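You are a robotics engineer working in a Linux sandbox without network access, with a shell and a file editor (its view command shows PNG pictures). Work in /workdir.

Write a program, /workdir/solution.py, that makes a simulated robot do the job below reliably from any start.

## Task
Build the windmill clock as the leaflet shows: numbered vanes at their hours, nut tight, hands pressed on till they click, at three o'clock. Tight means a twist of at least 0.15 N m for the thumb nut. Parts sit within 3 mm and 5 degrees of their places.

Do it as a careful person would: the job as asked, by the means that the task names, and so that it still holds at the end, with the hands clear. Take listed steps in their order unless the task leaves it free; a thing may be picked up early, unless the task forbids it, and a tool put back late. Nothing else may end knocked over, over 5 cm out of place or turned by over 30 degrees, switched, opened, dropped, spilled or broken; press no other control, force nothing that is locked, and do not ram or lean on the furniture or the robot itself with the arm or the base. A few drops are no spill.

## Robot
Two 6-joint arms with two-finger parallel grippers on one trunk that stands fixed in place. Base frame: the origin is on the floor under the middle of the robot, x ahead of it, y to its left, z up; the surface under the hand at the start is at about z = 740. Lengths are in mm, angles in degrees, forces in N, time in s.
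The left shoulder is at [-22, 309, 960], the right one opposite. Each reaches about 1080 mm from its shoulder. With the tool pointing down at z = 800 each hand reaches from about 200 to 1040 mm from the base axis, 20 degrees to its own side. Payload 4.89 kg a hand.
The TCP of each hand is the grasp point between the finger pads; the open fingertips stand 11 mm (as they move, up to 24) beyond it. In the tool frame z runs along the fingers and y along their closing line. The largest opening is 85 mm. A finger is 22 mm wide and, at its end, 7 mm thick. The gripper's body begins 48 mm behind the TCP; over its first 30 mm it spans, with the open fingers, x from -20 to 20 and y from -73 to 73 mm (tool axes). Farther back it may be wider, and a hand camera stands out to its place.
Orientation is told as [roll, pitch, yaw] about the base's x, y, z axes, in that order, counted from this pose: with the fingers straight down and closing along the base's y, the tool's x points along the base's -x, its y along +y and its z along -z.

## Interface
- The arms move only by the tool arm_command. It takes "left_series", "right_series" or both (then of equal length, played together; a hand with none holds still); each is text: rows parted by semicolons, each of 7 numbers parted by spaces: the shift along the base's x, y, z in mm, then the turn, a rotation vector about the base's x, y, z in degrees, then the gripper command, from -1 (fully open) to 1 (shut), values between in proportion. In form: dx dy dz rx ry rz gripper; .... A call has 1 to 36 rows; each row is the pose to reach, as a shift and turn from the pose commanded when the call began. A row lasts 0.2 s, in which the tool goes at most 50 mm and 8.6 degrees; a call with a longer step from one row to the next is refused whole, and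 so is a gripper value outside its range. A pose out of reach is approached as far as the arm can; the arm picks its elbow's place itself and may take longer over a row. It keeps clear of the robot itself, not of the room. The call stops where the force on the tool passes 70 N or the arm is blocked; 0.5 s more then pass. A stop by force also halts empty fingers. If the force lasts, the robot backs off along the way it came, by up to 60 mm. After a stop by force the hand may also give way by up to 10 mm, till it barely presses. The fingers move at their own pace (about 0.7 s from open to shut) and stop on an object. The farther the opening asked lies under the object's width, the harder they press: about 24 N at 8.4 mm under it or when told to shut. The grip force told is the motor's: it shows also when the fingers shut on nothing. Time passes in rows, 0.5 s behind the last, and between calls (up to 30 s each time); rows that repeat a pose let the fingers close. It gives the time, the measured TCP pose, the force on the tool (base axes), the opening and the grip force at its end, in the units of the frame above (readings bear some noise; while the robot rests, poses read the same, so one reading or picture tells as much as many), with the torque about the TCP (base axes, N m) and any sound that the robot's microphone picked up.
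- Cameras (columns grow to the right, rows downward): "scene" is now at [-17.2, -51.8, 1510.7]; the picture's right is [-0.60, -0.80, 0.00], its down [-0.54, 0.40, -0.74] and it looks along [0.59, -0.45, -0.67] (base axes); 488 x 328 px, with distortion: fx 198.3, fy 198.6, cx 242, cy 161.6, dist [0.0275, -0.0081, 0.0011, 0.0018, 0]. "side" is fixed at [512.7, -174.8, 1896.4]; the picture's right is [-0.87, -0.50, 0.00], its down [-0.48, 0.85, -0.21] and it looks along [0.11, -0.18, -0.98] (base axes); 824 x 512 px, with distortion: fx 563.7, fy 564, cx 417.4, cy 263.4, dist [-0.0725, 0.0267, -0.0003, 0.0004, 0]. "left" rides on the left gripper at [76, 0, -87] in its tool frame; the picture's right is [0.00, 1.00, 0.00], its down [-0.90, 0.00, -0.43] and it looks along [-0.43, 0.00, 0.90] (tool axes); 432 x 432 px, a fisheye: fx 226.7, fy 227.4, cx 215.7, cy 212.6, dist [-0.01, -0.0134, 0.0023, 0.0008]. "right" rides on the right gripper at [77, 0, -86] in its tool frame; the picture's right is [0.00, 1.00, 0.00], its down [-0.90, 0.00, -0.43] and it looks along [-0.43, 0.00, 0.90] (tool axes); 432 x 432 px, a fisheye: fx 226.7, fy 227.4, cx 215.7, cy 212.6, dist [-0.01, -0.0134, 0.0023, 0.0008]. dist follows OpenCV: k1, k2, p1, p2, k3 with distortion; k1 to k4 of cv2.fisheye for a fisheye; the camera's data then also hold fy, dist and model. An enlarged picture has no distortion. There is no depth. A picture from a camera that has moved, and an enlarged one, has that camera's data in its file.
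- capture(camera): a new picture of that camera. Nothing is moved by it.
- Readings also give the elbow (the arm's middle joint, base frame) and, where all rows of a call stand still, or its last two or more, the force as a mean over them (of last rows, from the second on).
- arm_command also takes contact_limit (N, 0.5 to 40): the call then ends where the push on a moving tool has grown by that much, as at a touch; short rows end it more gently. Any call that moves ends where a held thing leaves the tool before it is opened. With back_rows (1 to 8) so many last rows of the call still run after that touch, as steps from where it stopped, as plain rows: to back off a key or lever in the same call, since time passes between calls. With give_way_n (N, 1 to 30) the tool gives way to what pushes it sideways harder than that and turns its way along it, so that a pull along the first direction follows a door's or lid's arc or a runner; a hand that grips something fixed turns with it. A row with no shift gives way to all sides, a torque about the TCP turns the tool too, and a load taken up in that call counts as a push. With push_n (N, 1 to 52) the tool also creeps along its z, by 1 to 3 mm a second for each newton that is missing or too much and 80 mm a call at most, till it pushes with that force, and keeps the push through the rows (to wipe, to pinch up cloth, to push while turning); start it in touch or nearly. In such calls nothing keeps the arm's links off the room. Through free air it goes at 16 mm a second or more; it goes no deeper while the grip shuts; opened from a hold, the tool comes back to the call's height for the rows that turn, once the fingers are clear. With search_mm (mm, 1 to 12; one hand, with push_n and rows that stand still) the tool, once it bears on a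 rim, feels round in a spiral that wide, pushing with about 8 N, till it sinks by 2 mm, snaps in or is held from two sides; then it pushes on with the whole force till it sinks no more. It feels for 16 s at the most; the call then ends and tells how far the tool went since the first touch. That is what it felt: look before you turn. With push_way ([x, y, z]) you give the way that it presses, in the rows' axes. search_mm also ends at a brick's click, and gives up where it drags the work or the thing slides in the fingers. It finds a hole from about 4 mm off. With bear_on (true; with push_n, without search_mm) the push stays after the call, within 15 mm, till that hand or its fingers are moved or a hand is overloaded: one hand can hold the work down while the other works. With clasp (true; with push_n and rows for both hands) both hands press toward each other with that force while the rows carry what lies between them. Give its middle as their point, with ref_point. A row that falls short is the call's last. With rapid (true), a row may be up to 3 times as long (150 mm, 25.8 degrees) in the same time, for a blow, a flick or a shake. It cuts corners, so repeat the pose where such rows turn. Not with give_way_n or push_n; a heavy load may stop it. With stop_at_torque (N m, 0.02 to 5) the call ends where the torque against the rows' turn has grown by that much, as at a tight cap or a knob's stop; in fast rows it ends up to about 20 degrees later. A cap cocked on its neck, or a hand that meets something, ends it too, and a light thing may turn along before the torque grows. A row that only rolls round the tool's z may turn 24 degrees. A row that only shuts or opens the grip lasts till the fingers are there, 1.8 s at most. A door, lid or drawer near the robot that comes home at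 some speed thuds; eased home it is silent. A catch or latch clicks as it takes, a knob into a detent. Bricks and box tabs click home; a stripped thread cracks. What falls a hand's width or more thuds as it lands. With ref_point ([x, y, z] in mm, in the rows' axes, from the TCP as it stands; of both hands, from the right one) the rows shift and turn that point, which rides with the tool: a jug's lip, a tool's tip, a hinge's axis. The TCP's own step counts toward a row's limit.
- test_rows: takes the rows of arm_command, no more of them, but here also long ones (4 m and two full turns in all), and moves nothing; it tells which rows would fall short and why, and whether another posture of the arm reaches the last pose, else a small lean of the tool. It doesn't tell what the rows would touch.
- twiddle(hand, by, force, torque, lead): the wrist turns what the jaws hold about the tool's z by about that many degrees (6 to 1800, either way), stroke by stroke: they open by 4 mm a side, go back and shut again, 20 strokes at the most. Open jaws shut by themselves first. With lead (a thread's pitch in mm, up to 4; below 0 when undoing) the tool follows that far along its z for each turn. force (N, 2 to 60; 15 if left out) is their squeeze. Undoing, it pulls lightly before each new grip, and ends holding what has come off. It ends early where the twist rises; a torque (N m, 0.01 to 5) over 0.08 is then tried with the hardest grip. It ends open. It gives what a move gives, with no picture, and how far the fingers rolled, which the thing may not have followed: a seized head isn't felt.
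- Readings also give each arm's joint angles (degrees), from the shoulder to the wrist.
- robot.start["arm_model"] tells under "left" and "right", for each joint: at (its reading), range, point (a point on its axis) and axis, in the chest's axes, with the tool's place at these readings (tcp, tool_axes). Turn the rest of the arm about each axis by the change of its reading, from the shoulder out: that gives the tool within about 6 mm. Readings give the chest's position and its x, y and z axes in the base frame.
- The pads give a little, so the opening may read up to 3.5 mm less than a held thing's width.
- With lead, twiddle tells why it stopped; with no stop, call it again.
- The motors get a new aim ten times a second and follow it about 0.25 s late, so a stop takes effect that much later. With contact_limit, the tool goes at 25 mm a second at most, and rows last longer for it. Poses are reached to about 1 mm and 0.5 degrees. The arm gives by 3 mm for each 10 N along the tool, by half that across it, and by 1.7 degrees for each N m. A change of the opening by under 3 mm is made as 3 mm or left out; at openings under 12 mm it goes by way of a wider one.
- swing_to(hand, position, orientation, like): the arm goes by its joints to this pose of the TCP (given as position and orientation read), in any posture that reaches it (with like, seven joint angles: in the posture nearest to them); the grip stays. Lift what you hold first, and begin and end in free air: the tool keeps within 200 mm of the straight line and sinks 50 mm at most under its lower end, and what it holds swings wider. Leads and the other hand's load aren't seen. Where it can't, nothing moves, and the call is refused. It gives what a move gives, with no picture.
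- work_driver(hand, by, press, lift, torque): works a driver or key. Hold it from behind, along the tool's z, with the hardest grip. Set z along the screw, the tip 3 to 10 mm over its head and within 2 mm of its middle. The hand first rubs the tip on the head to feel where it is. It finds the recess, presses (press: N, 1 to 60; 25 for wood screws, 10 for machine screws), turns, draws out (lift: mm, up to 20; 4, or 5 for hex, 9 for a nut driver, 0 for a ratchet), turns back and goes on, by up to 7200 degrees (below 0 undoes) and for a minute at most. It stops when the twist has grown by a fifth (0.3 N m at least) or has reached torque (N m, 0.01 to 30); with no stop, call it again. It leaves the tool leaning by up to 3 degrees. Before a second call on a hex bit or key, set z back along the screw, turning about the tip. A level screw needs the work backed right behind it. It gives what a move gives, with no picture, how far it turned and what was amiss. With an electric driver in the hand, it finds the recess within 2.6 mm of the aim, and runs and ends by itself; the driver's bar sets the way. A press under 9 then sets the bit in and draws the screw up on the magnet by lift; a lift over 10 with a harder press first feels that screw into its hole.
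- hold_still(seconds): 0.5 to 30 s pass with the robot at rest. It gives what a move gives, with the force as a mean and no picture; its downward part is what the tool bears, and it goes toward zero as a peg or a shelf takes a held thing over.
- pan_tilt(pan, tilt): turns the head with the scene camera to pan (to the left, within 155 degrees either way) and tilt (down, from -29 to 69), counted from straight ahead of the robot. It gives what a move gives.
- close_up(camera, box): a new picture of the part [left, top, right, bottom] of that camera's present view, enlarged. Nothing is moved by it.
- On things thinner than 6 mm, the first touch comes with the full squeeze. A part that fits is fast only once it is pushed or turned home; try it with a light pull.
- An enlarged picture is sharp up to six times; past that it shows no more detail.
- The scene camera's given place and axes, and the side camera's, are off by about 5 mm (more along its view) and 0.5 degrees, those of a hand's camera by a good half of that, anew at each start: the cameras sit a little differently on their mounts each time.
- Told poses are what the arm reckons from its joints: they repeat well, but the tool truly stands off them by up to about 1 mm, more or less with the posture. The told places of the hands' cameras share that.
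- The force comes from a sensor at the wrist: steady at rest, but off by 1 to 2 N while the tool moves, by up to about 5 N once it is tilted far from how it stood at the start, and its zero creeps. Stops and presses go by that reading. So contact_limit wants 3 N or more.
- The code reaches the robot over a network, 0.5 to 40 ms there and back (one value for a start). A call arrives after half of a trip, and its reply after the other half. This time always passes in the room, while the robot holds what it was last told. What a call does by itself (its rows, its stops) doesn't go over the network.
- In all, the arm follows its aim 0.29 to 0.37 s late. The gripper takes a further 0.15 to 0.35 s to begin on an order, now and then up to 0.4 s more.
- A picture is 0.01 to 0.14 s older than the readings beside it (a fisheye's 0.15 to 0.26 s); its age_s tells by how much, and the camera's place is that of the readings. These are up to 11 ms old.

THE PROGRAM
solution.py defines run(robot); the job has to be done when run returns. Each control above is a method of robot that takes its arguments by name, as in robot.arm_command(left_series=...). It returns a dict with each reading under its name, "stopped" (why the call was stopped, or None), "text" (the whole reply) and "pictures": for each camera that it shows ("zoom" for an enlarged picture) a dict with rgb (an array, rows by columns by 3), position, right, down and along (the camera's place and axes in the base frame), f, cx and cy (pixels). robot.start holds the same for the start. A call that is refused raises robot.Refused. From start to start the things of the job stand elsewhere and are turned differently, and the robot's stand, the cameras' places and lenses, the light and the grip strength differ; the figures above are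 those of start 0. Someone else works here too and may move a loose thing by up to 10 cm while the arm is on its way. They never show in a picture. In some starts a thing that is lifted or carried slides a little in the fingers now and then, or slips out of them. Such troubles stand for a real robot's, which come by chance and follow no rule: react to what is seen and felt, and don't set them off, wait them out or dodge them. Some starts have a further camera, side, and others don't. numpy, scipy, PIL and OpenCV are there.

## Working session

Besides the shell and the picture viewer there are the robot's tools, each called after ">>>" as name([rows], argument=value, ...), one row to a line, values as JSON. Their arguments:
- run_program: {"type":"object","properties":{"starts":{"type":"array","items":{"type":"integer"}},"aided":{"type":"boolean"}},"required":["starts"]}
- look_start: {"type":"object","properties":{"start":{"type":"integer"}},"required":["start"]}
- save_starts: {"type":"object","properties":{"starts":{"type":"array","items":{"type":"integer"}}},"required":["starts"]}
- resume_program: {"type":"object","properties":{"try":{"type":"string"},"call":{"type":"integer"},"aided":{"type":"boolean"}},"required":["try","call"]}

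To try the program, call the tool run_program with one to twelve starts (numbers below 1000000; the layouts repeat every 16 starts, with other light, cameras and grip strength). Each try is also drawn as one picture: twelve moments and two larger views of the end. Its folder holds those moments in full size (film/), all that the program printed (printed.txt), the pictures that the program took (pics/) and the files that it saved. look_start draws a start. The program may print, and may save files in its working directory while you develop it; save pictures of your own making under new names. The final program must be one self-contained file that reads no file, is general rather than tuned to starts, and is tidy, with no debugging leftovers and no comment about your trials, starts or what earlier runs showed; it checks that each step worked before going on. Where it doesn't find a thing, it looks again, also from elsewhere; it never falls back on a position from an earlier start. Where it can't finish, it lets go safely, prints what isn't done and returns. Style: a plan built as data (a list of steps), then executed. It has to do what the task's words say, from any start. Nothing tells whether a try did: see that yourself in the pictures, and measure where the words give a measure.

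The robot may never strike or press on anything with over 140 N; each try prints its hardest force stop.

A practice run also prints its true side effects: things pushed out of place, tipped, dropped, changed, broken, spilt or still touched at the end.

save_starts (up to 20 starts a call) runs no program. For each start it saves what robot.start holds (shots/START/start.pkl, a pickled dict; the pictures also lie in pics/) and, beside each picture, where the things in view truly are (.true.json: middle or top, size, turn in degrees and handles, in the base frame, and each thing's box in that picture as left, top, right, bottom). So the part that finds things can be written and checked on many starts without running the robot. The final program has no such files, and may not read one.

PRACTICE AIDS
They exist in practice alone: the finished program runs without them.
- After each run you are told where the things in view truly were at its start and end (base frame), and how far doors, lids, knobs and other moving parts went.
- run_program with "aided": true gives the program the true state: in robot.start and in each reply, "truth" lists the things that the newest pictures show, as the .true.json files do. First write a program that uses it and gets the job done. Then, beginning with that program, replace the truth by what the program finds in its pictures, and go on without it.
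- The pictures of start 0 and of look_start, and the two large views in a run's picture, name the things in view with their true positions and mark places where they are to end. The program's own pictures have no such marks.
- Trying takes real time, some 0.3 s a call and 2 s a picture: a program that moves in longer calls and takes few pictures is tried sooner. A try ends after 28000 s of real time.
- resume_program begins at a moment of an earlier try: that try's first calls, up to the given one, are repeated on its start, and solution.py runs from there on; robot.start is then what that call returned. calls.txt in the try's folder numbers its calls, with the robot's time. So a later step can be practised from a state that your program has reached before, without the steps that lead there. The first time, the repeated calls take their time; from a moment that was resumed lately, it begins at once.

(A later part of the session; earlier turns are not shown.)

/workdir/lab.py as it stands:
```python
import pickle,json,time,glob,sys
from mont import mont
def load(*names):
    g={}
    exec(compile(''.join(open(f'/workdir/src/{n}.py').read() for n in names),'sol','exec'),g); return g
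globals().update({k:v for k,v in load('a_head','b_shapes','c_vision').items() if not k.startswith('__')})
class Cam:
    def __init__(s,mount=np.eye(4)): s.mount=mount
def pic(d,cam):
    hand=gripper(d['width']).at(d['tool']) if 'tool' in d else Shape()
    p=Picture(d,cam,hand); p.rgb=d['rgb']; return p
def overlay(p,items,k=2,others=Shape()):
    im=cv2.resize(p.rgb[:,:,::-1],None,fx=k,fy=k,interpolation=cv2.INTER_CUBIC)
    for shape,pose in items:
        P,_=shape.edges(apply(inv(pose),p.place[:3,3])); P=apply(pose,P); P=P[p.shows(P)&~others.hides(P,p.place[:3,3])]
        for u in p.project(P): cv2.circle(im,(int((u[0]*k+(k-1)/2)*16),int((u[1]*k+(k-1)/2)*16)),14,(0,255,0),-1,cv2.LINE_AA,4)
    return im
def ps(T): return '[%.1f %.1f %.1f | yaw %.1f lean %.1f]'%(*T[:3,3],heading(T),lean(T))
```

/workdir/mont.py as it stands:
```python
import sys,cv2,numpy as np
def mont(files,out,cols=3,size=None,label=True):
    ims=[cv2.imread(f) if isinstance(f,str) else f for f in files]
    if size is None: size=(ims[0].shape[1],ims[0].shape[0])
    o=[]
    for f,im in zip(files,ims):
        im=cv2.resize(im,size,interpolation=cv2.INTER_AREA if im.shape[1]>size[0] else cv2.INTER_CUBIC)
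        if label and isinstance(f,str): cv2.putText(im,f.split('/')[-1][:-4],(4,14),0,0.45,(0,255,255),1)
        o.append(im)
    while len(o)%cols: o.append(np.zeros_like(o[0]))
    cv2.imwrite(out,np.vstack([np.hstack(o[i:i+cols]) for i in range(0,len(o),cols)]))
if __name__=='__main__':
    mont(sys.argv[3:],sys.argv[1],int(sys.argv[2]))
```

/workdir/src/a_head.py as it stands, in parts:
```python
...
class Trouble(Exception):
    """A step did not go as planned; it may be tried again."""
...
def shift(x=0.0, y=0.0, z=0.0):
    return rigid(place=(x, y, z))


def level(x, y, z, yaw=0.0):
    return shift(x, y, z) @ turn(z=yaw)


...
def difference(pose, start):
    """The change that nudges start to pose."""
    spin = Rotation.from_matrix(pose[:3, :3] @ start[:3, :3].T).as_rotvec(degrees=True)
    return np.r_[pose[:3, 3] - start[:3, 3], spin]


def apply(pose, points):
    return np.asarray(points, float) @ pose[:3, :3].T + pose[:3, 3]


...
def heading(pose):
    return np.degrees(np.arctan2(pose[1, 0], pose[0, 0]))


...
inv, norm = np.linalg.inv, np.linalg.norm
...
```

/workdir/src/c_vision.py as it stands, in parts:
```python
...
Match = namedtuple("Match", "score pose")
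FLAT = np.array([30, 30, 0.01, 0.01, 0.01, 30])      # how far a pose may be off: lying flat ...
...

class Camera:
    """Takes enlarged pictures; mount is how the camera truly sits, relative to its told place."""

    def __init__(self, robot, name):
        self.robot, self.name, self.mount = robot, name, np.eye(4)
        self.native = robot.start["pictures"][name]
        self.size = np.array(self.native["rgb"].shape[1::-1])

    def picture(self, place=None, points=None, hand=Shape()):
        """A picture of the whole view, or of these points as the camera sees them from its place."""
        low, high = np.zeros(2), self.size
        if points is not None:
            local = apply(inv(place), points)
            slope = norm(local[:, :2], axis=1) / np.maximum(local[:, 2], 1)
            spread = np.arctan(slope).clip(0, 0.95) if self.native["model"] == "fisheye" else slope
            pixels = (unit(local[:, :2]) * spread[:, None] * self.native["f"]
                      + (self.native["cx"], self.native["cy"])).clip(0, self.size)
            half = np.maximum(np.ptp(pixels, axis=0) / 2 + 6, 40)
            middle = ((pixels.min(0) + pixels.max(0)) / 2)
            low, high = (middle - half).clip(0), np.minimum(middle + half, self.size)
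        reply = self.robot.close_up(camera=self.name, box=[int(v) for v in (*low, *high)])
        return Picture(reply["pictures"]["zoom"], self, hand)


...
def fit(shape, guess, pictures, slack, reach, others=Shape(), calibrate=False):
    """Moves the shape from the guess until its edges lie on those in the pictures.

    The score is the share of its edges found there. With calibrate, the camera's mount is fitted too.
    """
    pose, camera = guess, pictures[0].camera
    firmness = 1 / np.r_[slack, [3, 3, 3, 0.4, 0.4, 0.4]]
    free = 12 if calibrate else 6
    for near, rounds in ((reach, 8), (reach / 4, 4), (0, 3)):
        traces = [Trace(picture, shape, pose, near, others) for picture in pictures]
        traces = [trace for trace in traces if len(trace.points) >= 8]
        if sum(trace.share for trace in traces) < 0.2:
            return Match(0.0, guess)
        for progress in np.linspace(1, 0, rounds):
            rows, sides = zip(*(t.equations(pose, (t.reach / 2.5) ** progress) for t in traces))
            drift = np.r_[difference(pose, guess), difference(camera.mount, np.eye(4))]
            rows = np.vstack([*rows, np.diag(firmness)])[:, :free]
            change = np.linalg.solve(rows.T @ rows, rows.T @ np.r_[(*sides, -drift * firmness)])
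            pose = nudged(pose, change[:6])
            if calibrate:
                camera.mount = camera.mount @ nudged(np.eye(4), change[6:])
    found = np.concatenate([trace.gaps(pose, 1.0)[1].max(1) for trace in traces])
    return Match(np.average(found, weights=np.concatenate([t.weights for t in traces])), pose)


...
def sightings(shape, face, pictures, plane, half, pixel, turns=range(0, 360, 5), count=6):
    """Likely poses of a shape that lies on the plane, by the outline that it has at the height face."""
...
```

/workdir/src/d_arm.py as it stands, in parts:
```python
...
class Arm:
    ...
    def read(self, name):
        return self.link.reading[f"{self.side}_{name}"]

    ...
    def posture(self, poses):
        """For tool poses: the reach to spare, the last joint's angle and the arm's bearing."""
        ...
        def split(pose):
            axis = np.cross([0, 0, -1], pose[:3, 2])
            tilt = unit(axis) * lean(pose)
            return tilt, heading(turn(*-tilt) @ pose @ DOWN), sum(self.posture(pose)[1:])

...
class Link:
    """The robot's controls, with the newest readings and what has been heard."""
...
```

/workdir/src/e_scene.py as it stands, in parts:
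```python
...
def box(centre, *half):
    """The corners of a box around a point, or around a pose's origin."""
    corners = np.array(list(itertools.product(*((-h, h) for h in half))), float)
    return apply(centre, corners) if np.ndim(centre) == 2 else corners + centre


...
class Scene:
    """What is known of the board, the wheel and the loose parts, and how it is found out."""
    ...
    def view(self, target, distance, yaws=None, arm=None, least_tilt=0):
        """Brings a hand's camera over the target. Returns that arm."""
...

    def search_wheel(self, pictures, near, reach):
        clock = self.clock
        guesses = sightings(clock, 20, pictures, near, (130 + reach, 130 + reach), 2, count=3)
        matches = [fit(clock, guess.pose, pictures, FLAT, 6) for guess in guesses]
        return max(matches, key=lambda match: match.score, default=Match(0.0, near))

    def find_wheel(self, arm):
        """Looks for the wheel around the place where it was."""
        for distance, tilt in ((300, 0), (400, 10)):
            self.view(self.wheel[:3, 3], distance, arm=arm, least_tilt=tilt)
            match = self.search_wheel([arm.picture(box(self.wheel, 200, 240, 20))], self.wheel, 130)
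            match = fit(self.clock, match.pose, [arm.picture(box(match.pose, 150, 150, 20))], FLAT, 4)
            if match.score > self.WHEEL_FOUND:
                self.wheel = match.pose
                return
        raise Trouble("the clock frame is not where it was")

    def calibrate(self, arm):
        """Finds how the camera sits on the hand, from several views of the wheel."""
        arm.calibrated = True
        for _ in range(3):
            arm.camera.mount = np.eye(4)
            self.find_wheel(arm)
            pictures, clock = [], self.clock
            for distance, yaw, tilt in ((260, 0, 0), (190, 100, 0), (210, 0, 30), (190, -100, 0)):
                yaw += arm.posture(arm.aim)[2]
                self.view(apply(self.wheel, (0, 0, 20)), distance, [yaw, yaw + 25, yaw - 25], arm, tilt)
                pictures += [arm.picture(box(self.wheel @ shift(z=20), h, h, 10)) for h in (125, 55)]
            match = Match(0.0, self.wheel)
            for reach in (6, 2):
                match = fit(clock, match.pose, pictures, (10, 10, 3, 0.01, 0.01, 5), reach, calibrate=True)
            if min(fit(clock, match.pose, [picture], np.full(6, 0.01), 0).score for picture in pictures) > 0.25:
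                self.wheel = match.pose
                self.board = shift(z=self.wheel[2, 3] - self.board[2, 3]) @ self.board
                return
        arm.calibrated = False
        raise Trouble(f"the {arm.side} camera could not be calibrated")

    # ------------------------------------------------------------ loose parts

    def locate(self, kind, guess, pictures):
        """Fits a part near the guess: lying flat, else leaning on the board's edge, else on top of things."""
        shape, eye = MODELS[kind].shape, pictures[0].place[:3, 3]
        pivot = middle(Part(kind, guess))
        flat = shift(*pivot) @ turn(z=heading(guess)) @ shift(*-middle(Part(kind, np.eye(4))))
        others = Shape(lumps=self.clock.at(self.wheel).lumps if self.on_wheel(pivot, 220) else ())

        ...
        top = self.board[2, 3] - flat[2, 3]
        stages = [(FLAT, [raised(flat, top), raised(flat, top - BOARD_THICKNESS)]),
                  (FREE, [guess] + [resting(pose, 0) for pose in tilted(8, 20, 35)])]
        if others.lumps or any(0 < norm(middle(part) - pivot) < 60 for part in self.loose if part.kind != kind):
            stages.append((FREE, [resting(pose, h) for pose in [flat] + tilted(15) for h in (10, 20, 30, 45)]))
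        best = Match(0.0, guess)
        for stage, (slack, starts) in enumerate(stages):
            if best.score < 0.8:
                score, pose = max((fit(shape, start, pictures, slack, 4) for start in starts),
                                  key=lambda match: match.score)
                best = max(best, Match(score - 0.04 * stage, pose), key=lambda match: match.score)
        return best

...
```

>>> run_program(starts=[1,2,4,5,6,7,9,10])

```text
start 1: the program ran to its end; ended at 55 s after 44 calls; force stops 0; side effects: none; picture: runs/016_start1/film.png
truly, at the start (base frame, mm): plain vane middle [750.0, -230.0, 753.0], turned -90.0 degrees; plain vane middle [750.0, 200.0, 753.0], turned -90.0 degrees; number three vane middle [910.0, 266.0, 754.0], turned 90.0 degrees; plain vane middle [750.0, -362.0, 753.0], turned -90.0 degrees; plain vane middle [750.0, 266.0, 753.0], turned 90.0 degrees; number six vane middle [750.0, -296.0, 754.0], turned 90.0 degrees; plain vane middle [721.0, 425.0, 753.0], turned -110.0 degrees; plain vane middle [910.0, 200.0, 753.0], turned -90.0 degrees; number nine vane middle [750.0, 332.0, 754.0], turned -90.0 degrees; plain vane middle [910.0, 332.0, 753.0], turned -90.0 degrees; plain vane middle [888.0, 433.0, 753.0], turned 113.0 degrees; hub cover middle [939.0, -259.0, 757.0], turned 12.0 degrees; thumb nut middle [783.0, -476.0, 750.0], turned -110.0 degrees; hour hand middle [888.0, -365.0, 754.0], turned 0.0 degrees; minute hand middle [905.0, -420.0, 754.0], turned -90.0 degrees
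truly, at the end (base frame, mm): plain vane middle [750.0, -230.0, 753.0], turned -90.0 degrees; plain vane middle [750.0, 200.0, 753.0], turned -90.0 degrees; number three vane middle [910.0, 266.0, 754.0], turned 90.0 degrees; plain vane middle [750.0, -362.0, 753.0], turned -90.0 degrees; plain vane middle [750.0, 266.0, 753.0], turned 90.0 degrees; number six vane middle [750.0, -296.0, 754.0], turned 90.0 degrees; plain vane middle [721.0, 425.0, 753.0], turned -110.0 degrees; plain vane middle [910.0, 200.0, 753.0], turned -90.0 degrees; number nine vane middle [750.0, 332.0, 754.0], turned -90.0 degrees; plain vane middle [910.0, 332.0, 753.0], turned -90.0 degrees; plain vane middle [888.0, 433.0, 753.0], turned 113.0 degrees; hub cover middle [939.0, -259.0, 757.0], turned 12.0 degrees; thumb nut middle [783.0, -476.0, 750.0], turned -110.0 degrees; hour hand middle [888.0, -365.0, 754.0], turned 0.0 degrees; minute hand middle [905.0, -420.0, 754.0], turned -90.0 degrees
spot [838.7 -17.4 749.0 | yaw -0.4 lean 0.0] 2
right 14 [835.6 -14.2 749.0 | yaw -0.0 lean 0.0] [ 3.55 -0.91  0.53 -0.09 -0.16  0.51] [842.8 -349.1 1156.8 | yaw 179.4 lean 0.3] 26.5 43
left 14 [834.6 -14.3 748.7 | yaw 0.4 lean 0.0] [ 0.64  0.92  6.03  0.02 -0.01 -0.23] [778.0 322.0 1152.0 | yaw 179.9 lean 10.0] 54.9 86

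start 2: the program ran to its end; ended at 49 s after 44 calls; force stops 0; side effects: none; picture: runs/016_start2/film.png
truly, at the start (base frame, mm): plain vane middle [700.0, -180.0, 753.0], turned -90.0 degrees; plain vane middle [700.0, 250.0, 753.0], turned -90.0 degrees; number three vane middle [860.0, 316.0, 754.0], turned 90.0 degrees; plain vane middle [700.0, -312.0, 753.0], turned -90.0 degrees; plain vane middle [700.0, 316.0, 753.0], turned 90.0 degrees; number six vane middle [700.0, -246.0, 754.0], turned 90.0 degrees; plain vane middle [700.0, 448.0, 753.0], turned 90.0 degrees; plain vane middle [860.0, 250.0, 753.0], turned -90.0 degrees; number nine vane middle [700.0, 382.0, 754.0], turned -90.0 degrees; plain vane middle [860.0, 382.0, 753.0], turned -90.0 degrees; plain vane middle [970.0, 510.0, 748.0], turned -159.0 degrees; hub cover middle [844.0, -214.0, 757.0], turned -179.0 degrees; thumb nut middle [699.0, -411.0, 754.0], turned 28.0 degrees; hour hand middle [838.0, -315.0, 754.0], turned 0.0 degrees; minute hand middle [894.0, -428.0, 745.0], turned -95.0 degrees; clock frame middle [802.0, 35.0, 787.0], turned -90.0 degrees
truly, at the end (base frame, mm): plain vane middle [700.0, -180.0, 753.0], turned -90.0 degrees; plain vane middle [700.0, 250.0, 753.0], turned -90.0 degrees; number three vane middle [860.0, 316.0, 754.0], turned 90.0 degrees; plain vane middle [700.0, -312.0, 753.0], turned -90.0 degrees; plain vane middle [700.0, 316.0, 753.0], turned 90.0 degrees; number six vane middle [700.0, -246.0, 754.0], turned 90.0 degrees; plain vane middle [700.0, 448.0, 753.0], turned 90.0 degrees; plain vane middle [860.0, 250.0, 753.0], turned -90.0 degrees; number nine vane middle [700.0, 382.0, 754.0], turned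 -90.0 degrees; plain vane middle [860.0, 382.0, 753.0], turned -90.0 degrees; plain vane middle [970.0, 510.0, 748.0], turned -159.0 degrees; hub cover middle [844.0, -214.0, 757.0], turned -179.0 degrees; thumb nut middle [699.0, -411.0, 754.0], turned 28.0 degrees; hour hand middle [838.0, -315.0, 754.0], turned 0.0 degrees; minute hand middle [894.0, -428.0, 745.0], turned -95.0 degrees
spot [777.0 34.5 749.0 | yaw 0.1 lean 0.0] 2
right 14 [785.0 34.3 748.9 | yaw -0.3 lean 0.0] [ 1.71  1.95 -1.09  0.23 -0.23  0.33] [784.0 -294.2 1157.2 | yaw -179.7 lean 0.1] 24.0 41
left 14 [785.2 35.2 749.4 | yaw 0.1 lean 0.0] [-0.86  3.01  6.06  0.28  0.44 -0.13] [783.3 364.5 1157.2 | yaw 179.9 lean 0.3] 48.9 76

start 4: the program ran to its end; ended at 32 s after 30 calls; force stops 0; side effects: none; picture: runs/016_start4/film.png
truly, at the start (base frame, mm): plain vane middle [700.0, -180.0, 753.0], turned -90.0 degrees; plain vane middle [700.0, 250.0, 753.0], turned -90.0 degrees; number three vane middle [860.0, 316.0, 754.0], turned 90.0 degrees; plain vane middle [700.0, -312.0, 753.0], turned -90.0 degrees; plain vane middle [700.0, 316.0, 753.0], turned 90.0 degrees; number six vane middle [700.0, -246.0, 754.0], turned 90.0 degrees; plain vane middle [687.0, 469.0, 753.0], turned 116.0 degrees; plain vane middle [860.0, 250.0, 753.0], turned -90.0 degrees; number nine vane middle [700.0, 382.0, 754.0], turned -90.0 degrees; plain vane middle [860.0, 382.0, 753.0], turned -90.0 degrees; plain vane middle [847.0, 493.0, 753.0], turned -144.0 degrees; hub cover middle [860.0, -208.0, 757.0], turned 0.0 degrees; thumb nut middle [746.0, -422.0, 751.0], turned -56.0 degrees; hour hand middle [838.0, -315.0, 754.0], turned 0.0 degrees; minute hand middle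 [855.0, -370.0, 754.0], turned -90.0 degrees; clock frame middle [802.0, 35.0, 787.0], turned -90.0 degrees
truly, at the end (base frame, mm): plain vane middle [700.0, -180.0, 753.0], turned -90.0 degrees; plain vane middle [700.0, 250.0, 753.0], turned -90.0 degrees; number three vane middle [860.0, 316.0, 754.0], turned 90.0 degrees; plain vane middle [700.0, -312.0, 753.0], turned -90.0 degrees; plain vane middle [700.0, 316.0, 753.0], turned 90.0 degrees; number six vane middle [700.0, -246.0, 754.0], turned 90.0 degrees; plain vane middle [687.0, 469.0, 753.0], turned 116.0 degrees; plain vane middle [860.0, 250.0, 753.0], turned -90.0 degrees; number nine vane middle [700.0, 382.0, 754.0], turned -90.0 degrees; plain vane middle [860.0, 382.0, 753.0], turned -90.0 degrees; plain vane middle [847.0, 493.0, 753.0], turned -144.0 degrees; hub cover middle [860.0, -208.0, 757.0], turned 0.0 degrees; thumb nut middle [746.0, -422.0, 751.0], turned -56.0 degrees; hour hand middle [838.0, -315.0, 754.0], turned 0.0 degrees; minute hand middle [855.0, -370.0, 754.0], turned -90.0 degrees; clock frame middle [802.0, 35.0, 787.0], turned -90.0 degrees
spot [770.2 43.4 749.0 | yaw 0.3 lean 0.0] 2
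right 14 [786.0 33.2 749.4 | yaw -0.6 lean 0.0] [ 0.64 -0.38  2.71 -0.09 -0.17  0.38] [778.9 -285.8 1157.6 | yaw -179.6 lean 0.3] 23.8 39
t recent call last):
  File "solution.py", line 832, in run
    spy.tag='cal'; n=len(spy.pics); S.survey(st);
                                    ~~~~~~~~^^^^
  File "solution.py", line 802, in survey
    arm = self.view(plane[:3, 3], 500, [yaw, yaw + 180])
  File "solution.py", line 686, in view
    self.calibrate(arm)
    ~~~~~~~~~~~~~~^^^^^
  File "solution.py", line 732, in calibrate
    self.find_wheel(arm)
    ~~~~~~~~~~~~~~~^^^^^
  File "solution.py", line 725, in find_wheel
    raise Trouble("the clock frame is not where it was")
<run_path>.Trouble: the clock frame is not where it was

start 5: the program ran to its end; ended at 50 s after 44 calls; force stops 0; side effects: none; picture: runs/016_start5/film.png
truly, at the start (base frame, mm): plain vane middle [750.0, -180.0, 753.0], turned -90.0 degrees; plain vane middle [750.0, 250.0, 753.0], turned -90.0 degrees; number three vane middle [910.0, 316.0, 754.0], turned 90.0 degrees; plain vane middle [750.0, -312.0, 753.0], turned -90.0 degrees; plain vane middle [750.0, 316.0, 753.0], turned 90.0 degrees; number six vane middle [750.0, -246.0, 754.0], turned 90.0 degrees; plain vane middle [689.0, 483.0, 754.0], turned -6.0 degrees; plain vane middle [910.0, 250.0, 753.0], turned -90.0 degrees; number nine vane middle [750.0, 382.0, 754.0], turned -90.0 degrees; plain vane middle [910.0, 382.0, 753.0], turned -90.0 degrees; plain vane middle [910.0, 448.0, 753.0], turned 90.0 degrees; hub cover middle [920.0, -215.0, 757.0], turned -90.0 degrees; thumb nut middle [726.0, -386.0, 754.0], turned -176.0 degrees; hour hand middle [888.0, -315.0, 754.0], turned 0.0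 degrees; minute hand middle [834.0, -452.0, 745.0], turned 108.0 degrees
truly, at the end (base frame, mm): plain vane middle [750.0, -180.0, 753.0], turned -90.0 degrees; plain vane middle [750.0, 250.0, 753.0], turned -90.0 degrees; number three vane middle [910.0, 316.0, 754.0], turned 90.0 degrees; plain vane middle [750.0, -312.0, 753.0], turned -90.0 degrees; plain vane middle [750.0, 316.0, 753.0], turned 90.0 degrees; number six vane middle [750.0, -246.0, 754.0], turned 90.0 degrees; plain vane middle [689.0, 483.0, 754.0], turned -6.0 degrees; plain vane middle [910.0, 250.0, 753.0], turned -90.0 degrees; number nine vane middle [750.0, 382.0, 754.0], turned -90.0 degrees; plain vane middle [910.0, 382.0, 753.0], turned -90.0 degrees; plain vane middle [910.0, 448.0, 753.0], turned 90.0 degrees; hub cover middle [920.0, -215.0, 757.0], turned -90.0 degrees; thumb nut middle [726.0, -386.0, 754.0], turned -176.0 degrees; hour hand middle [888.0, -315.0, 754.0], turned 0.0 degrees; minute hand middle [834.0, -452.0, 745.0], turned 108.0 degrees
spot [836.2 38.4 749.0 | yaw 0.5 lean 0.0] 2
right 14 [834.2 35.3 749.2 | yaw 0.0 lean 0.0] [ 3.6   0.09  6.26 -0.24  0.16 -0.02] [776.5 -303.8 1151.7 | yaw -179.7 lean 9.9] 24.0 40
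left 14 [834.3 34.2 749.4 | yaw -0.0 lean 0.0] [-1.27 -1.44 -3.95 -0.01  0.05 -0.39] [840.1 369.2 1157.6 | yaw -179.5 lean 0.0] 50.2 74

start 6: the program ran to its end; ended at 54 s after 44 calls; force stops 0; side effects: none; picture: runs/016_start6/film.png
truly, at the start (base frame, mm): plain vane middle [704.0, -195.0, 753.0], turned -91.0 degrees; plain vane middle [750.0, 200.0, 753.0], turned -90.0 degrees; number three vane middle [910.0, 266.0, 754.0], turned 90.0 degrees; plain vane middle [750.0, -362.0, 753.0], turned -90.0 degrees; plain vane middle [750.0, 266.0, 753.0], turned 90.0 degrees; number six vane middle [750.0, -296.0, 754.0], turned 90.0 degrees; plain vane middle [757.0, 455.0, 751.0], turned -151.0 degrees; plain vane middle [910.0, 200.0, 753.0], turned -90.0 degrees; number nine vane middle [750.0, 332.0, 754.0], turned -90.0 degrees; plain vane middle [910.0, 332.0, 753.0], turned -90.0 degrees; plain vane middle [995.0, 450.0, 751.0], turned -123.0 degrees; hub cover middle [920.0, -265.0, 757.0], turned -90.0 degrees; thumb nut middle [769.0, -446.0, 754.0], turned 103.0 degrees; hour hand middle [888.0, -365.0, 754.0], turned 0.0 degrees; minute hand middle [901.0, -473.0, 745.0], turned -88.0 degrees; clock frame middle [852.0, -15.0, 787.0], turned -90.0 degrees
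truly, at the end (base frame, mm): plain vane middle [704.0, -195.0, 753.0], turned -91.0 degrees; plain vane middle [750.0, 200.0, 753.0], turned -90.0 degrees; number three vane middle [910.0, 266.0, 754.0], turned 90.0 degrees; plain vane middle [750.0, -362.0, 753.0], turned -90.0 degrees; plain vane middle [750.0, 266.0, 753.0], turned 90.0 degrees; number six vane middle [750.0, -296.0, 754.0], turned 90.0 degrees; plain vane middle [757.0, 455.0, 751.0], turned -151.0 degrees; plain vane middle [910.0, 200.0, 753.0], turned -90.0 degrees; number nine vane middle [750.0, 332.0, 754.0], turned -90.0 degrees; plain vane middle [910.0, 332.0, 753.0], turned -90.0 degrees; plain vane middle [995.0, 450.0, 751.0], turned -123.0 degrees; hub cover middle [920.0, -265.0, 757.0], turned -90.0 degrees; thumb nut middle [769.0, -446.0, 754.0], turned 103.0 degrees; hour hand middle [888.0, -365.0, 754.0], turned 0.0 degrees; minute hand middle [901.0, -473.0, 745.0], turned -88.0 degrees
spot [842.4 -22.6 749.0 | yaw -0.2 lean 0.0] 2
right 14 [834.9 -15.3 750.6 | yaw 0.3 lean 0.0] [-0.33  0.98  3.37  0.36  0.33 -0.36] [777.2 -358.3 1152.7 | yaw 179.7 lean 10.2] 26.4 42
left 14 [835.3 -14.5 749.9 | yaw -0.2 lean 0.0] [ 0.31  2.29 -4.94  0.07  0.07  0.34] [779.8 317.7 1153.9 | yaw 179.9 lean 10.0] 54.1 78

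start 7: the program ran to its end; ended at 55 s after 44 calls; force stops 0; side effects: none; picture: runs/016_start7/film.png
truly, at the start (base frame, mm): plain vane middle [750.0, -230.0, 753.0], turned -90.0 degrees; plain vane middle [750.0, 200.0, 753.0], turned -90.0 degrees; number three vane middle [910.0, 266.0, 754.0], turned 90.0 degrees; plain vane middle [750.0, -362.0, 753.0], turned -90.0 degrees; plain vane middle [750.0, 266.0, 753.0], turned 90.0 degrees; number six vane middle [750.0, -296.0, 754.0], turned 90.0 degrees; plain vane middle [727.0, 458.0, 751.0], turned 139.0 degrees; plain vane middle [910.0, 200.0, 753.0], turned -90.0 degrees; number nine vane middle [750.0, 332.0, 754.0], turned -90.0 degrees; plain vane middle [910.0, 332.0, 753.0], turned -90.0 degrees; plain vane middle [922.0, 400.0, 753.0], turned 89.0 degrees; hub cover middle [931.0, -476.0, 755.0], turned 41.0 degrees; thumb nut middle [765.0, -495.0, 745.0], turned -94.0 degrees; hour hand middle [888.0, -365.0, 754.0], turned 0.0 degrees; minute hand middle [771.0, -425.0, 754.0], turned 83.0 degrees; clock frame middle [852.0, -15.0, 787.0], turned -90.0 degrees
truly, at the end (base frame, mm): plain vane middle [750.0, -230.0, 753.0], turned -90.0 degrees; plain vane middle [750.0, 200.0, 753.0], turned -90.0 degrees; number three vane middle [910.0, 266.0, 754.0], turned 90.0 degrees; plain vane middle [750.0, -362.0, 753.0], turned -90.0 degrees; plain vane middle [750.0, 266.0, 753.0], turned 90.0 degrees; number six vane middle [750.0, -296.0, 754.0], turned 90.0 degrees; plain vane middle [727.0, 458.0, 751.0], turned 139.0 degrees; plain vane middle [910.0, 200.0, 753.0], turned -90.0 degrees; number nine vane middle [750.0, 332.0, 754.0], turned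 -90.0 degrees; plain vane middle [910.0, 332.0, 753.0], turned -90.0 degrees; plain vane middle [922.0, 400.0, 753.0], turned 89.0 degrees; hub cover middle [931.0, -476.0, 755.0], turned 41.0 degrees; thumb nut middle [765.0, -495.0, 745.0], turned -94.0 degrees; hour hand middle [888.0, -365.0, 754.0], turned 0.0 degrees; minute hand middle [771.0, -425.0, 754.0], turned 83.0 degrees
spot [832.4 -12.7 749.0 | yaw -0.3 lean 0.0] 2
right 14 [834.2 -14.6 749.4 | yaw -0.1 lean 0.0] [0.49 1.03 1.03 0.12 0.2  0.23] [838.1 -342.2 1156.6 | yaw 179.6 lean 0.2] 26.6 45
left 14 [835.9 -15.0 748.7 | yaw -0.1 lean 0.0] [-1.43  1.22  1.78  0.03 -0.24 -0.01] [840.8 317.8 1157.9 | yaw 179.9 lean 0.4] 54.9 87

start 9: the program ran to its end; ended at 50 s after 44 calls; force stops 0; side effects: none; picture: runs/016_start9/film.png
truly, at the start (base frame, mm): plain vane middle [750.0, -180.0, 753.0], turned -90.0 degrees; plain vane middle [750.0, 250.0, 753.0], turned -90.0 degrees; number three vane middle [910.0, 316.0, 754.0], turned 90.0 degrees; plain vane middle [750.0, -312.0, 753.0], turned -90.0 degrees; plain vane middle [750.0, 316.0, 753.0], turned 90.0 degrees; number six vane middle [750.0, -246.0, 754.0], turned 90.0 degrees; plain vane middle [745.0, 487.0, 753.0], turned -128.0 degrees; plain vane middle [910.0, 250.0, 753.0], turned -90.0 degrees; number nine vane middle [750.0, 382.0, 754.0], turned -90.0 degrees; plain vane middle [910.0, 382.0, 753.0], turned -90.0 degrees; plain vane middle [952.0, 480.0, 753.0], turned 135.0 degrees; hub cover middle [949.0, -206.0, 757.0], turned -2.0 degrees; thumb nut middle [794.0, -380.0, 754.0], turned 117.0 degrees; hour hand middle [914.0, -314.0, 754.0], turned 22.0 degrees; minute hand middle [851.0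, -465.0, 750.0], turned 170.0 degrees; clock frame middle [852.0, 35.0, 787.0], turned -90.0 degrees
truly, at the end (base frame, mm): plain vane middle [750.0, -180.0, 753.0], turned -90.0 degrees; plain vane middle [750.0, 250.0, 753.0], turned -90.0 degrees; number three vane middle [910.0, 316.0, 754.0], turned 90.0 degrees; plain vane middle [750.0, -312.0, 753.0], turned -90.0 degrees; plain vane middle [750.0, 316.0, 753.0], turned 90.0 degrees; number six vane middle [750.0, -246.0, 754.0], turned 90.0 degrees; plain vane middle [745.0, 487.0, 753.0], turned -128.0 degrees; plain vane middle [910.0, 250.0, 753.0], turned -90.0 degrees; number nine vane middle [750.0, 382.0, 754.0], turned -90.0 degrees; plain vane middle [910.0, 382.0, 753.0], turned -90.0 degrees; plain vane middle [952.0, 480.0, 753.0], turned 135.0 degrees; hub cover middle [949.0, -206.0, 757.0], turned -2.0 degrees; thumb nut middle [794.0, -380.0, 754.0], turned 117.0 degrees; hour hand middle [914.0, -314.0, 754.0], turned 22.0 degrees; minute hand middle [851.0, -465.0, 750.0], turned 170.0 degrees
spot [842.3 39.1 749.0 | yaw 0.4 lean 0.0] 2
right 14 [835.8 36.1 748.9 | yaw 0.2 lean 0.0] [ 1.2  -0.58 -1.97  0.2  -0.02 -0.07] [781.6 -303.4 1151.9 | yaw -179.6 lean 9.8] 23.4 40
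left 14 [834.6 35.1 749.6 | yaw 0.1 lean 0.0] [-0.71 -1.28  4.2   0.07 -0.26 -0.24] [847.1 369.4 1157.1 | yaw -179.7 lean 0.4] 50.1 82

start 10: the program ran to its end; ended at 35 s after 43 calls; force stops 0; side effects: none; picture: runs/016_start10/film.png
truly, at the start (base frame, mm): plain vane middle [439.0, -551.0, 753.0], turned -135.0 degrees; plain vane middle [743.0, -247.0, 753.0], turned -135.0 degrees; number three vane middle [902.0, -314.0, 754.0], turned 45.0 degrees; plain vane middle [345.0, -645.0, 753.0], turned -135.0 degrees; plain vane middle [789.0, -201.0, 753.0], turned 45.0 degrees; number six vane middle [392.0, -598.0, 754.0], turned 45.0 degrees; plain vane middle [895.0, -58.0, 752.0], turned 64.0 degrees; plain vane middle [856.0, -360.0, 753.0], turned -135.0 degrees; number nine vane middle [836.0, -154.0, 754.0], turned -135.0 degrees; plain vane middle [949.0, -267.0, 753.0], turned -135.0 degrees; plain vane middle [974.0, -144.0, 753.0], turned -40.0 degrees; hub cover middle [534.0, -696.0, 757.0], turned -135.0 degrees; thumb nut middle [251.0, -702.0, 752.0], turned -14.0 degrees; hour hand middle [440.0, -744.0, 754.0], turned -45.0 degrees; minute hand middle [415.0, -781.0, 754.0], turned 45.0 degrees
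truly, at the end (base frame, mm): plain vane middle [439.0, -551.0, 753.0], turned -135.0 degrees; plain vane middle [743.0, -247.0, 753.0], turned -135.0 degrees; number three vane middle [902.0, -314.0, 754.0], turned 45.0 degrees; plain vane middle [345.0, -645.0, 753.0], turned -135.0 degrees; plain vane middle [789.0, -201.0, 753.0], turned 45.0 degrees; number six vane middle [392.0, -598.0, 754.0], turned 45.0 degrees; plain vane middle [895.0, -58.0, 752.0], turned 64.0 degrees; plain vane middle [856.0, -360.0, 753.0], turned -135.0 degrees; number nine vane middle [836.0, -154.0, 754.0], turned -135.0 degrees; plain vane middle [949.0, -267.0, 753.0], turned -135.0 degrees; plain vane middle [974.0, -144.0, 753.0], turned -40.0 degrees; hub cover middle [534.0, -696.0, 757.0], turned -135.0 degrees; thumb nut middle [251.0, -702.0, 752.0], turned -14.0 degrees; hour hand middle [440.0, -744.0, 754.0], turned -45.0 degrees; minute hand middle [415.0, -781.0, 754.0], turned 45.0 degrees
spot [643.8 -453.5 749.0 | yaw -44.7 lean 0.0] 14
right 14 [650.2 -459.6 749.9 | yaw -45.7 lean 0.0] [ 0.66  0.32 -4.28  0.09 -0.54  0.47] [417.0 -693.4 1156.9 | yaw 135.3 lean 0.1] 30.8 63
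right 4 [650.2 -459.6 749.9 | yaw -45.7 lean 0.0] [ 0.66  0.32 -4.28  0.09 -0.54  0.47] [812.1 -241.2 1151.9 | yaw 134.7 lean 9.9] 34.6 70
```

```bash
cd /workdir && cat >> lab.py <<'E'
G=load('a_head','b_shapes','c_vision','d_arm','e_scene'); globals().update({k:v for k,v in G.items() if not k.startswith('__')})
class FakeRobot:
    def __init__(s,n): s.start=pickle.load(open(f'/workdir/shots/{n%16}/start.pkl','rb'))
def truth(n):
    T={}
    for f in glob.glob(f'/workdir/shots/{n%16}/pics/*.true.json'):
        for t in json.load(open(f))['things']: T[(t['name'],tuple(t['centre']))]=t
    return list(T.values())
NAMES={'plain vane':'plain','number three vane':'III','number six vane':'VI','number nine vane':'IX','hub cover':'cover','thumb nut':'nut','hour hand':'hour hand','minute hand':'minute hand'}
E
cat > tmp/t5.py <<'E'
from lab import *
D=pickle.load(open('runs/016_start4/pics.pkl','rb')); print([(i,d['cam'],d['tag']) for i,d in enumerate(D)][-6:])
S=Scene(Link(FakeRobot(4))); S.wheel=level(786,33.2,749.4,-0.6); ims=[]
for i in (-4,-2):
    p=pic(D[i],Cam()); q=pic(D[i+1],Cam())
    m=S.search_wheel([p],S.wheel,130); n=fit(S.clock,m.pose,[q],FLAT,4); k=fit(S.clock,m.pose,[q],[30,30,8,.01,.01,30],4); print(m.score,ps(m.pose),n.score,ps(n.pose),k.score,ps(k.pose))
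    ims+=[overlay(p,[(S.clock,m.pose)]),overlay(q,[(S.clock,n.pose)])]
mont(ims,'tmp/a.png',2,size=(600,600))
E
python3 < tmp/t5.py
```

```text
[(14, 'right', 'survey'), (15, 'right', 'survey'), (16, 'left', 'cal'), (17, 'left', 'cal'), (18, 'left', 'cal'), (19, 'left', 'cal')]
0.3541027590352602 [789.0 33.7 749.4 | yaw 1.1 lean 0.0] 0.33317898579593286 [789.1 34.6 749.4 | yaw 0.7 lean 0.0] 0.444385982275428 [786.6 35.5 755.5 | yaw 0.1 lean 0.0]
0.4455173321479916 [789.4 33.6 749.4 | yaw 0.2 lean 0.0] 0.3627522957841559 [789.0 34.0 749.4 | yaw 0.6 lean 0.0] 0.39475752887519144 [786.6 34.7 753.8 | yaw 0.4 lean 0.0]
```

View /workdir/tmp/a.png

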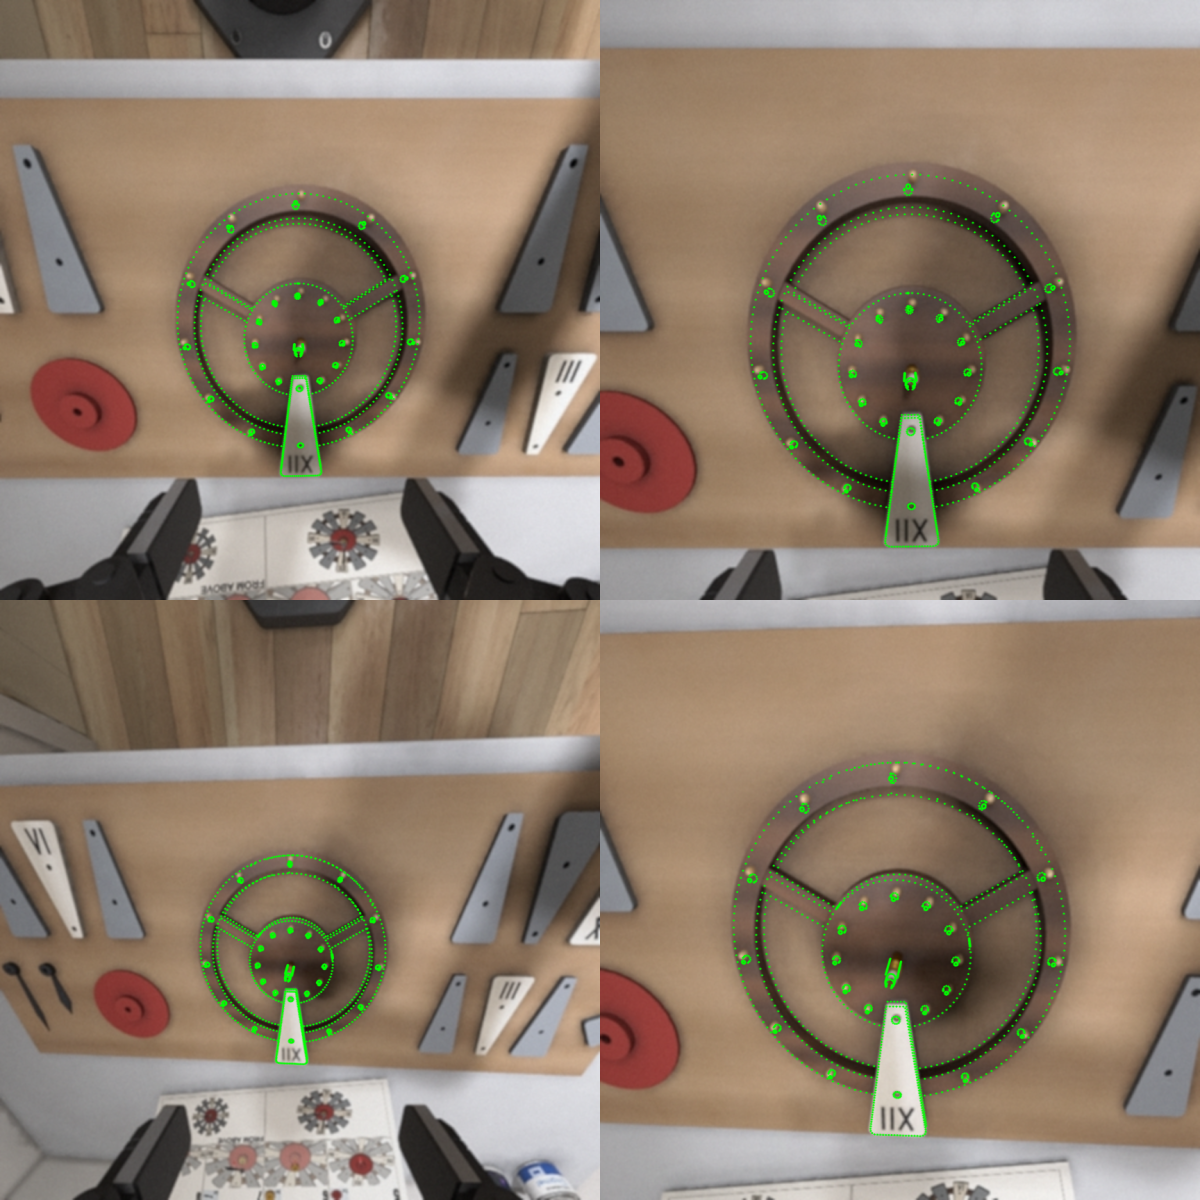

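```bash
cd /workdir && python3 - <<'E'
s=open('src/e_scene.py').read()
old=s[s.index("    def search_wheel("):s.index("    # ------------------------------------------------------------ loose parts")]
new='''    def search_wheel(self, pictures, near, reach):
        clock = self.clock
        guesses = sightings(clock, 20, pictures, near, (130 + reach, 130 + reach), 2, count=3)
        score, pose = best_of(fit(clock, shift(z=z) @ guess.pose, pictures, LEVEL, 6)
                              for guess in guesses for z in (-10, 0, 10))
        return Match(score, level(*pose[:2, 3], near[2, 3], heading(pose)))

    def find_wheel(self, arm):
        """Looks for the wheel around the place where it was."""
        for distance, tilt in ((300, 0), (400, 10)):
            self.view(self.wheel[:3, 3], distance, arm=arm, least_tilt=tilt)
            match = self.search_wheel([arm.picture(box(self.wheel, 200, 240, 20))], self.wheel, 130)
            if match.score > self.WHEEL_FOUND:
                self.wheel = match.pose
                return
        raise Trouble("the clock frame is not where it was")

    def calibrate(self, arm):
        """Finds how the camera sits on the hand, from several views of the wheel."""
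        arm.calibrated = True
        try:
            self.find_wheel(arm)
            pictures = []
            for distance, yaw, tilt in ((260, 0, 0), (190, 100, 0), (210, 0, 30), (190, -100, 0)):
                yaw += arm.posture(arm.aim)[2]
                self.view(apply(self.wheel, (0, 0, 20)), distance, [yaw, yaw + 25, yaw - 25], arm, tilt)
                pictures += [arm.picture(box(self.wheel @ shift(z=20), h, h, 10)) for h in (125, 55)]
            self.adjust(arm.camera, pictures)
        except Trouble:
            arm.calibrated, arm.camera.mount = False, np.eye(4)
            raise

    def adjust(self, camera, pictures):
        clock, trials = self.clock, []
        for depth in (-12, -6, 0, 6, 12):
            camera.mount = shift(z=depth)
            trials.append((fit(clock, self.wheel, pictures[::2], LEVEL, 7, calibrate=True), camera.mount))
        match, camera.mount = max(trials, key=lambda trial: trial[0].score)
        start = level(*match.pose[:2, 3], self.wheel[2, 3], heading(match.pose))
        wheel = fit(clock, start, pictures, LEVEL * (1, 1, 0.2, 1, 1, 1), 3, calibrate=True).pose
        if min(fit(clock, wheel, [picture], FIXED, 0).score for picture in pictures) < 0.3:
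            raise Trouble(f"the {camera.name} camera could not be calibrated")
        self.wheel, self.board = wheel, shift(z=wheel[2, 3] - self.board[2, 3]) @ self.board

'''
s=s.replace(old,new)
s=s.replace('''                score, pose = max((fit(shape, start, pictures, slack, 4) for start in starts),
                                  key=lambda match: match.score)
                best = max(best, Match(score - 0.04 * stage, pose), key=lambda match: match.score)''','''                score, pose = best_of(fit(shape, start, pictures, slack, 4) for start in starts)
                best = best_of([best, Match(score - 0.04 * stage, pose)])''')
open('src/e_scene.py','w').write(s)
s=open('src/c_vision.py').read()
old=s[s.index("FLAT = "):s.index("class Camera")]
new='''# How far a fitted pose may stray from its guess: shifts along x, y, z and turns about them.
FIXED = np.full(6, 0.01)
FLAT = np.array([30, 30, 0.01, 0.01, 0.01, 30])
LEVEL = np.array([30, 30, 10, 0.01, 0.01, 30])
FREE = np.array([30, 30, 4, 12, 12, 30])
MOUNT = np.array([3, 3, 7, 0.4, 0.4, 0.4])


def best_of(matches):
    return max(matches, key=lambda match: match.score, default=Match(0.0, np.eye(4)))


'''
s=s.replace(old,new).replace("np.r_[slack, [3, 3, 3, 0.4, 0.4, 0.4]]","np.r_[slack, MOUNT]")
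open('src/c_vision.py','w').write(s)
E
cat > tmp/t6.py <<'E'
from lab import *
import re
out={}
for r in sorted(glob.glob('runs/01[56]_start*')):
    n=int(r.split('start')[1]); D=pickle.load(open(r+'/pics.pkl','rb'))
    S=Scene(Link(FakeRobot(n)))
    W=level(651,-460,749,-45) if n in(0,10) else None
    if W is None:
        v=[t for t in truth(n) if t['name']=='number nine vane'][0]['centre']; W=level(v[0]+85,v[1]-347,749)
    for side in ('right','left'):
        C=[d for d in D if d['tag']=='cal' and d['cam']==side]
        if len(C)<10: continue
        cam=Cam(); cam.name=side; S.wheel=S.board=W
        m=S.search_wheel([pic(C[0],cam)],W,130); S.wheel=m.pose
        P=[pic(d,cam) for d in C[2:10]]; t=time.time(); S.adjust(cam,P); t=time.time()-t
        F=[fit(S.clock,S.wheel,[p],FLAT,1) for p in P]
        print(n,side,'%.2f'%m.score,difference(m.pose,W)[[0,1,5]].round(1),difference(S.wheel,W)[[0,1,2,5]].round(1),difference(cam.mount,np.eye(4)).round(1),'%.1fs'%t,np.round([fit(S.clock,S.wheel,[p],FIXED,0).score for p in P],2),'spread %.2f'%max(norm(difference(f.pose,S.wheel)[:2]) for f in F))
        out[r,side]=(cam.mount,S.wheel)
pickle.dump(out,open('tmp/cal.pkl','wb'))
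E
python3 < tmp/t6.py
```

```text
0 right 0.57 [-4.6 -2.1 -0. ] [-0.1 -1.   0.9 -0.5] [-0.3  4.4  2.   0.1 -0.1  0.5] 2.4s [0.56 0.65 0.61 0.62 0.51 0.65 0.61 0.61] spread 0.97
13 right 0.70 [-1.1  1.8  0.1] [-0.   1.4  0.7  0. ] [ 0.9 -1.3  4.9  0.3 -0.1  0. ] 2.4s [0.68 0.71 0.66 0.69 0.61 0.68 0.66 0.7 ] spread 0.59
13 left 0.62 [1.2 0.  0.1] [-0.5 -0.1  0.1  0.2] [ 1.7 -3.3  4.6 -0.3 -0.1 -0.1] 2.4s [0.62 0.67 0.7  0.68 0.56 0.68 0.62 0.68] spread 0.37
1 right 0.70 [-2.6 -0.   0.6] [ 0.6  0.8  0.  -0. ] [ 3.6 -0.9  0.5 -0.1 -0.2  0.5] 2.5s [0.66 0.69 0.63 0.59 0.53 0.66 0.64 0.66] spread 0.46
1 left 0.69 [-0.6 -2.8  0.1] [-0.4  0.7 -0.3  0.4] [ 0.6  0.9  6.   0.  -0.  -0.2] 2.4s [0.66 0.69 0.67 0.65 0.58 0.65 0.64 0.65] spread 0.51
10 right 0.66 [ 1.1  1.  -0.2] [-0.8  0.4  0.9 -0.7] [ 0.7  0.3 -4.3  0.1 -0.5  0.5] 2.5s [0.64 0.62 0.64 0.66 0.57 0.66 0.67 0.7 ] spread 0.66
2 right 0.75 [-0.5 -2.   0.1] [ 0.  -0.7 -0.1 -0.3] [ 1.7  2.  -1.1  0.2 -0.2  0.3] 2.5s [0.7  0.65 0.64 0.62 0.59 0.65 0.67 0.68] spread 0.53
2 left 0.71 [-3.8 -1.  -0.2] [0.2 0.2 0.4 0.1] [-0.9  3.   6.1  0.3  0.4 -0.1] 2.4s [0.67 0.72 0.66 0.63 0.58 0.66 0.62 0.63] spread 0.51
4 right 0.74 [-0.5 -3.  -0.3] [ 1.  -1.8  0.4 -0.6] [ 0.6 -0.4  2.7 -0.1 -0.2  0.4] 2.4s [0.66 0.7  0.64 0.61 0.59 0.68 0.69 0.71] spread 0.65
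5 right 0.71 [-5.4 -4.6 -0. ] [-0.8  0.3  0.2  0. ] [ 3.6  0.1  6.3 -0.2  0.2 -0. ] 2.5s [0.68 0.72 0.64 0.64 0.58 0.68 0.69 0.68] spread 0.52
5 left 0.60 [ 1.8  1.2 -0.6] [-0.7 -0.8  0.4 -0. ] [-1.3 -1.4 -4.  -0.   0.  -0.4] 2.4s [0.65 0.67 0.67 0.67 0.57 0.62 0.59 0.63] spread 0.65
6 right 0.66 [-0.8  0.6 -0. ] [-0.1 -0.3  1.5  0.3] [-0.3  1.   3.4  0.4  0.3 -0.3] 2.5s [0.66 0.69 0.6  0.6  0.54 0.67 0.64 0.64] spread 0.32
6 left 0.63 [2.6 0.2 0.1] [ 0.3  0.5  0.9 -0.2] [ 0.3  2.3 -4.9  0.1  0.1  0.3] 2.5s [0.62 0.7  0.64 0.63 0.54 0.66 0.58 0.61] spread 0.65
7 right 0.69 [-3.4  1.2  0.1] [-0.8  0.4  0.4 -0.1] [0.5 1.  1.  0.1 0.2 0.2] 2.5s [0.68 0.71 0.63 0.62 0.57 0.68 0.66 0.69] spread 0.52
7 left 0.67 [-1.1 -1.9  0.1] [ 0.9  0.  -0.3 -0.1] [-1.4  1.2  1.8  0.  -0.2 -0. ] 2.4s [0.65 0.69 0.65 0.65 0.56 0.66 0.61 0.61] spread 0.52
9 right 0.69 [3.9 0.7 0.1] [ 0.8  1.1 -0.1  0.2] [ 1.2 -0.6 -2.   0.2 -0.  -0.1] 2.5s [0.66 0.68 0.63 0.61 0.55 0.68 0.65 0.64] spread 0.48
9 left 0.51 [-2.2  1.  -0.2] [-0.4  0.1  0.6  0.1] [-0.7 -1.3  4.2  0.1 -0.3 -0.2] 2.5s [0.57 0.62 0.64 0.6  0.5  0.65 0.57 0.56] spread 0.59
```

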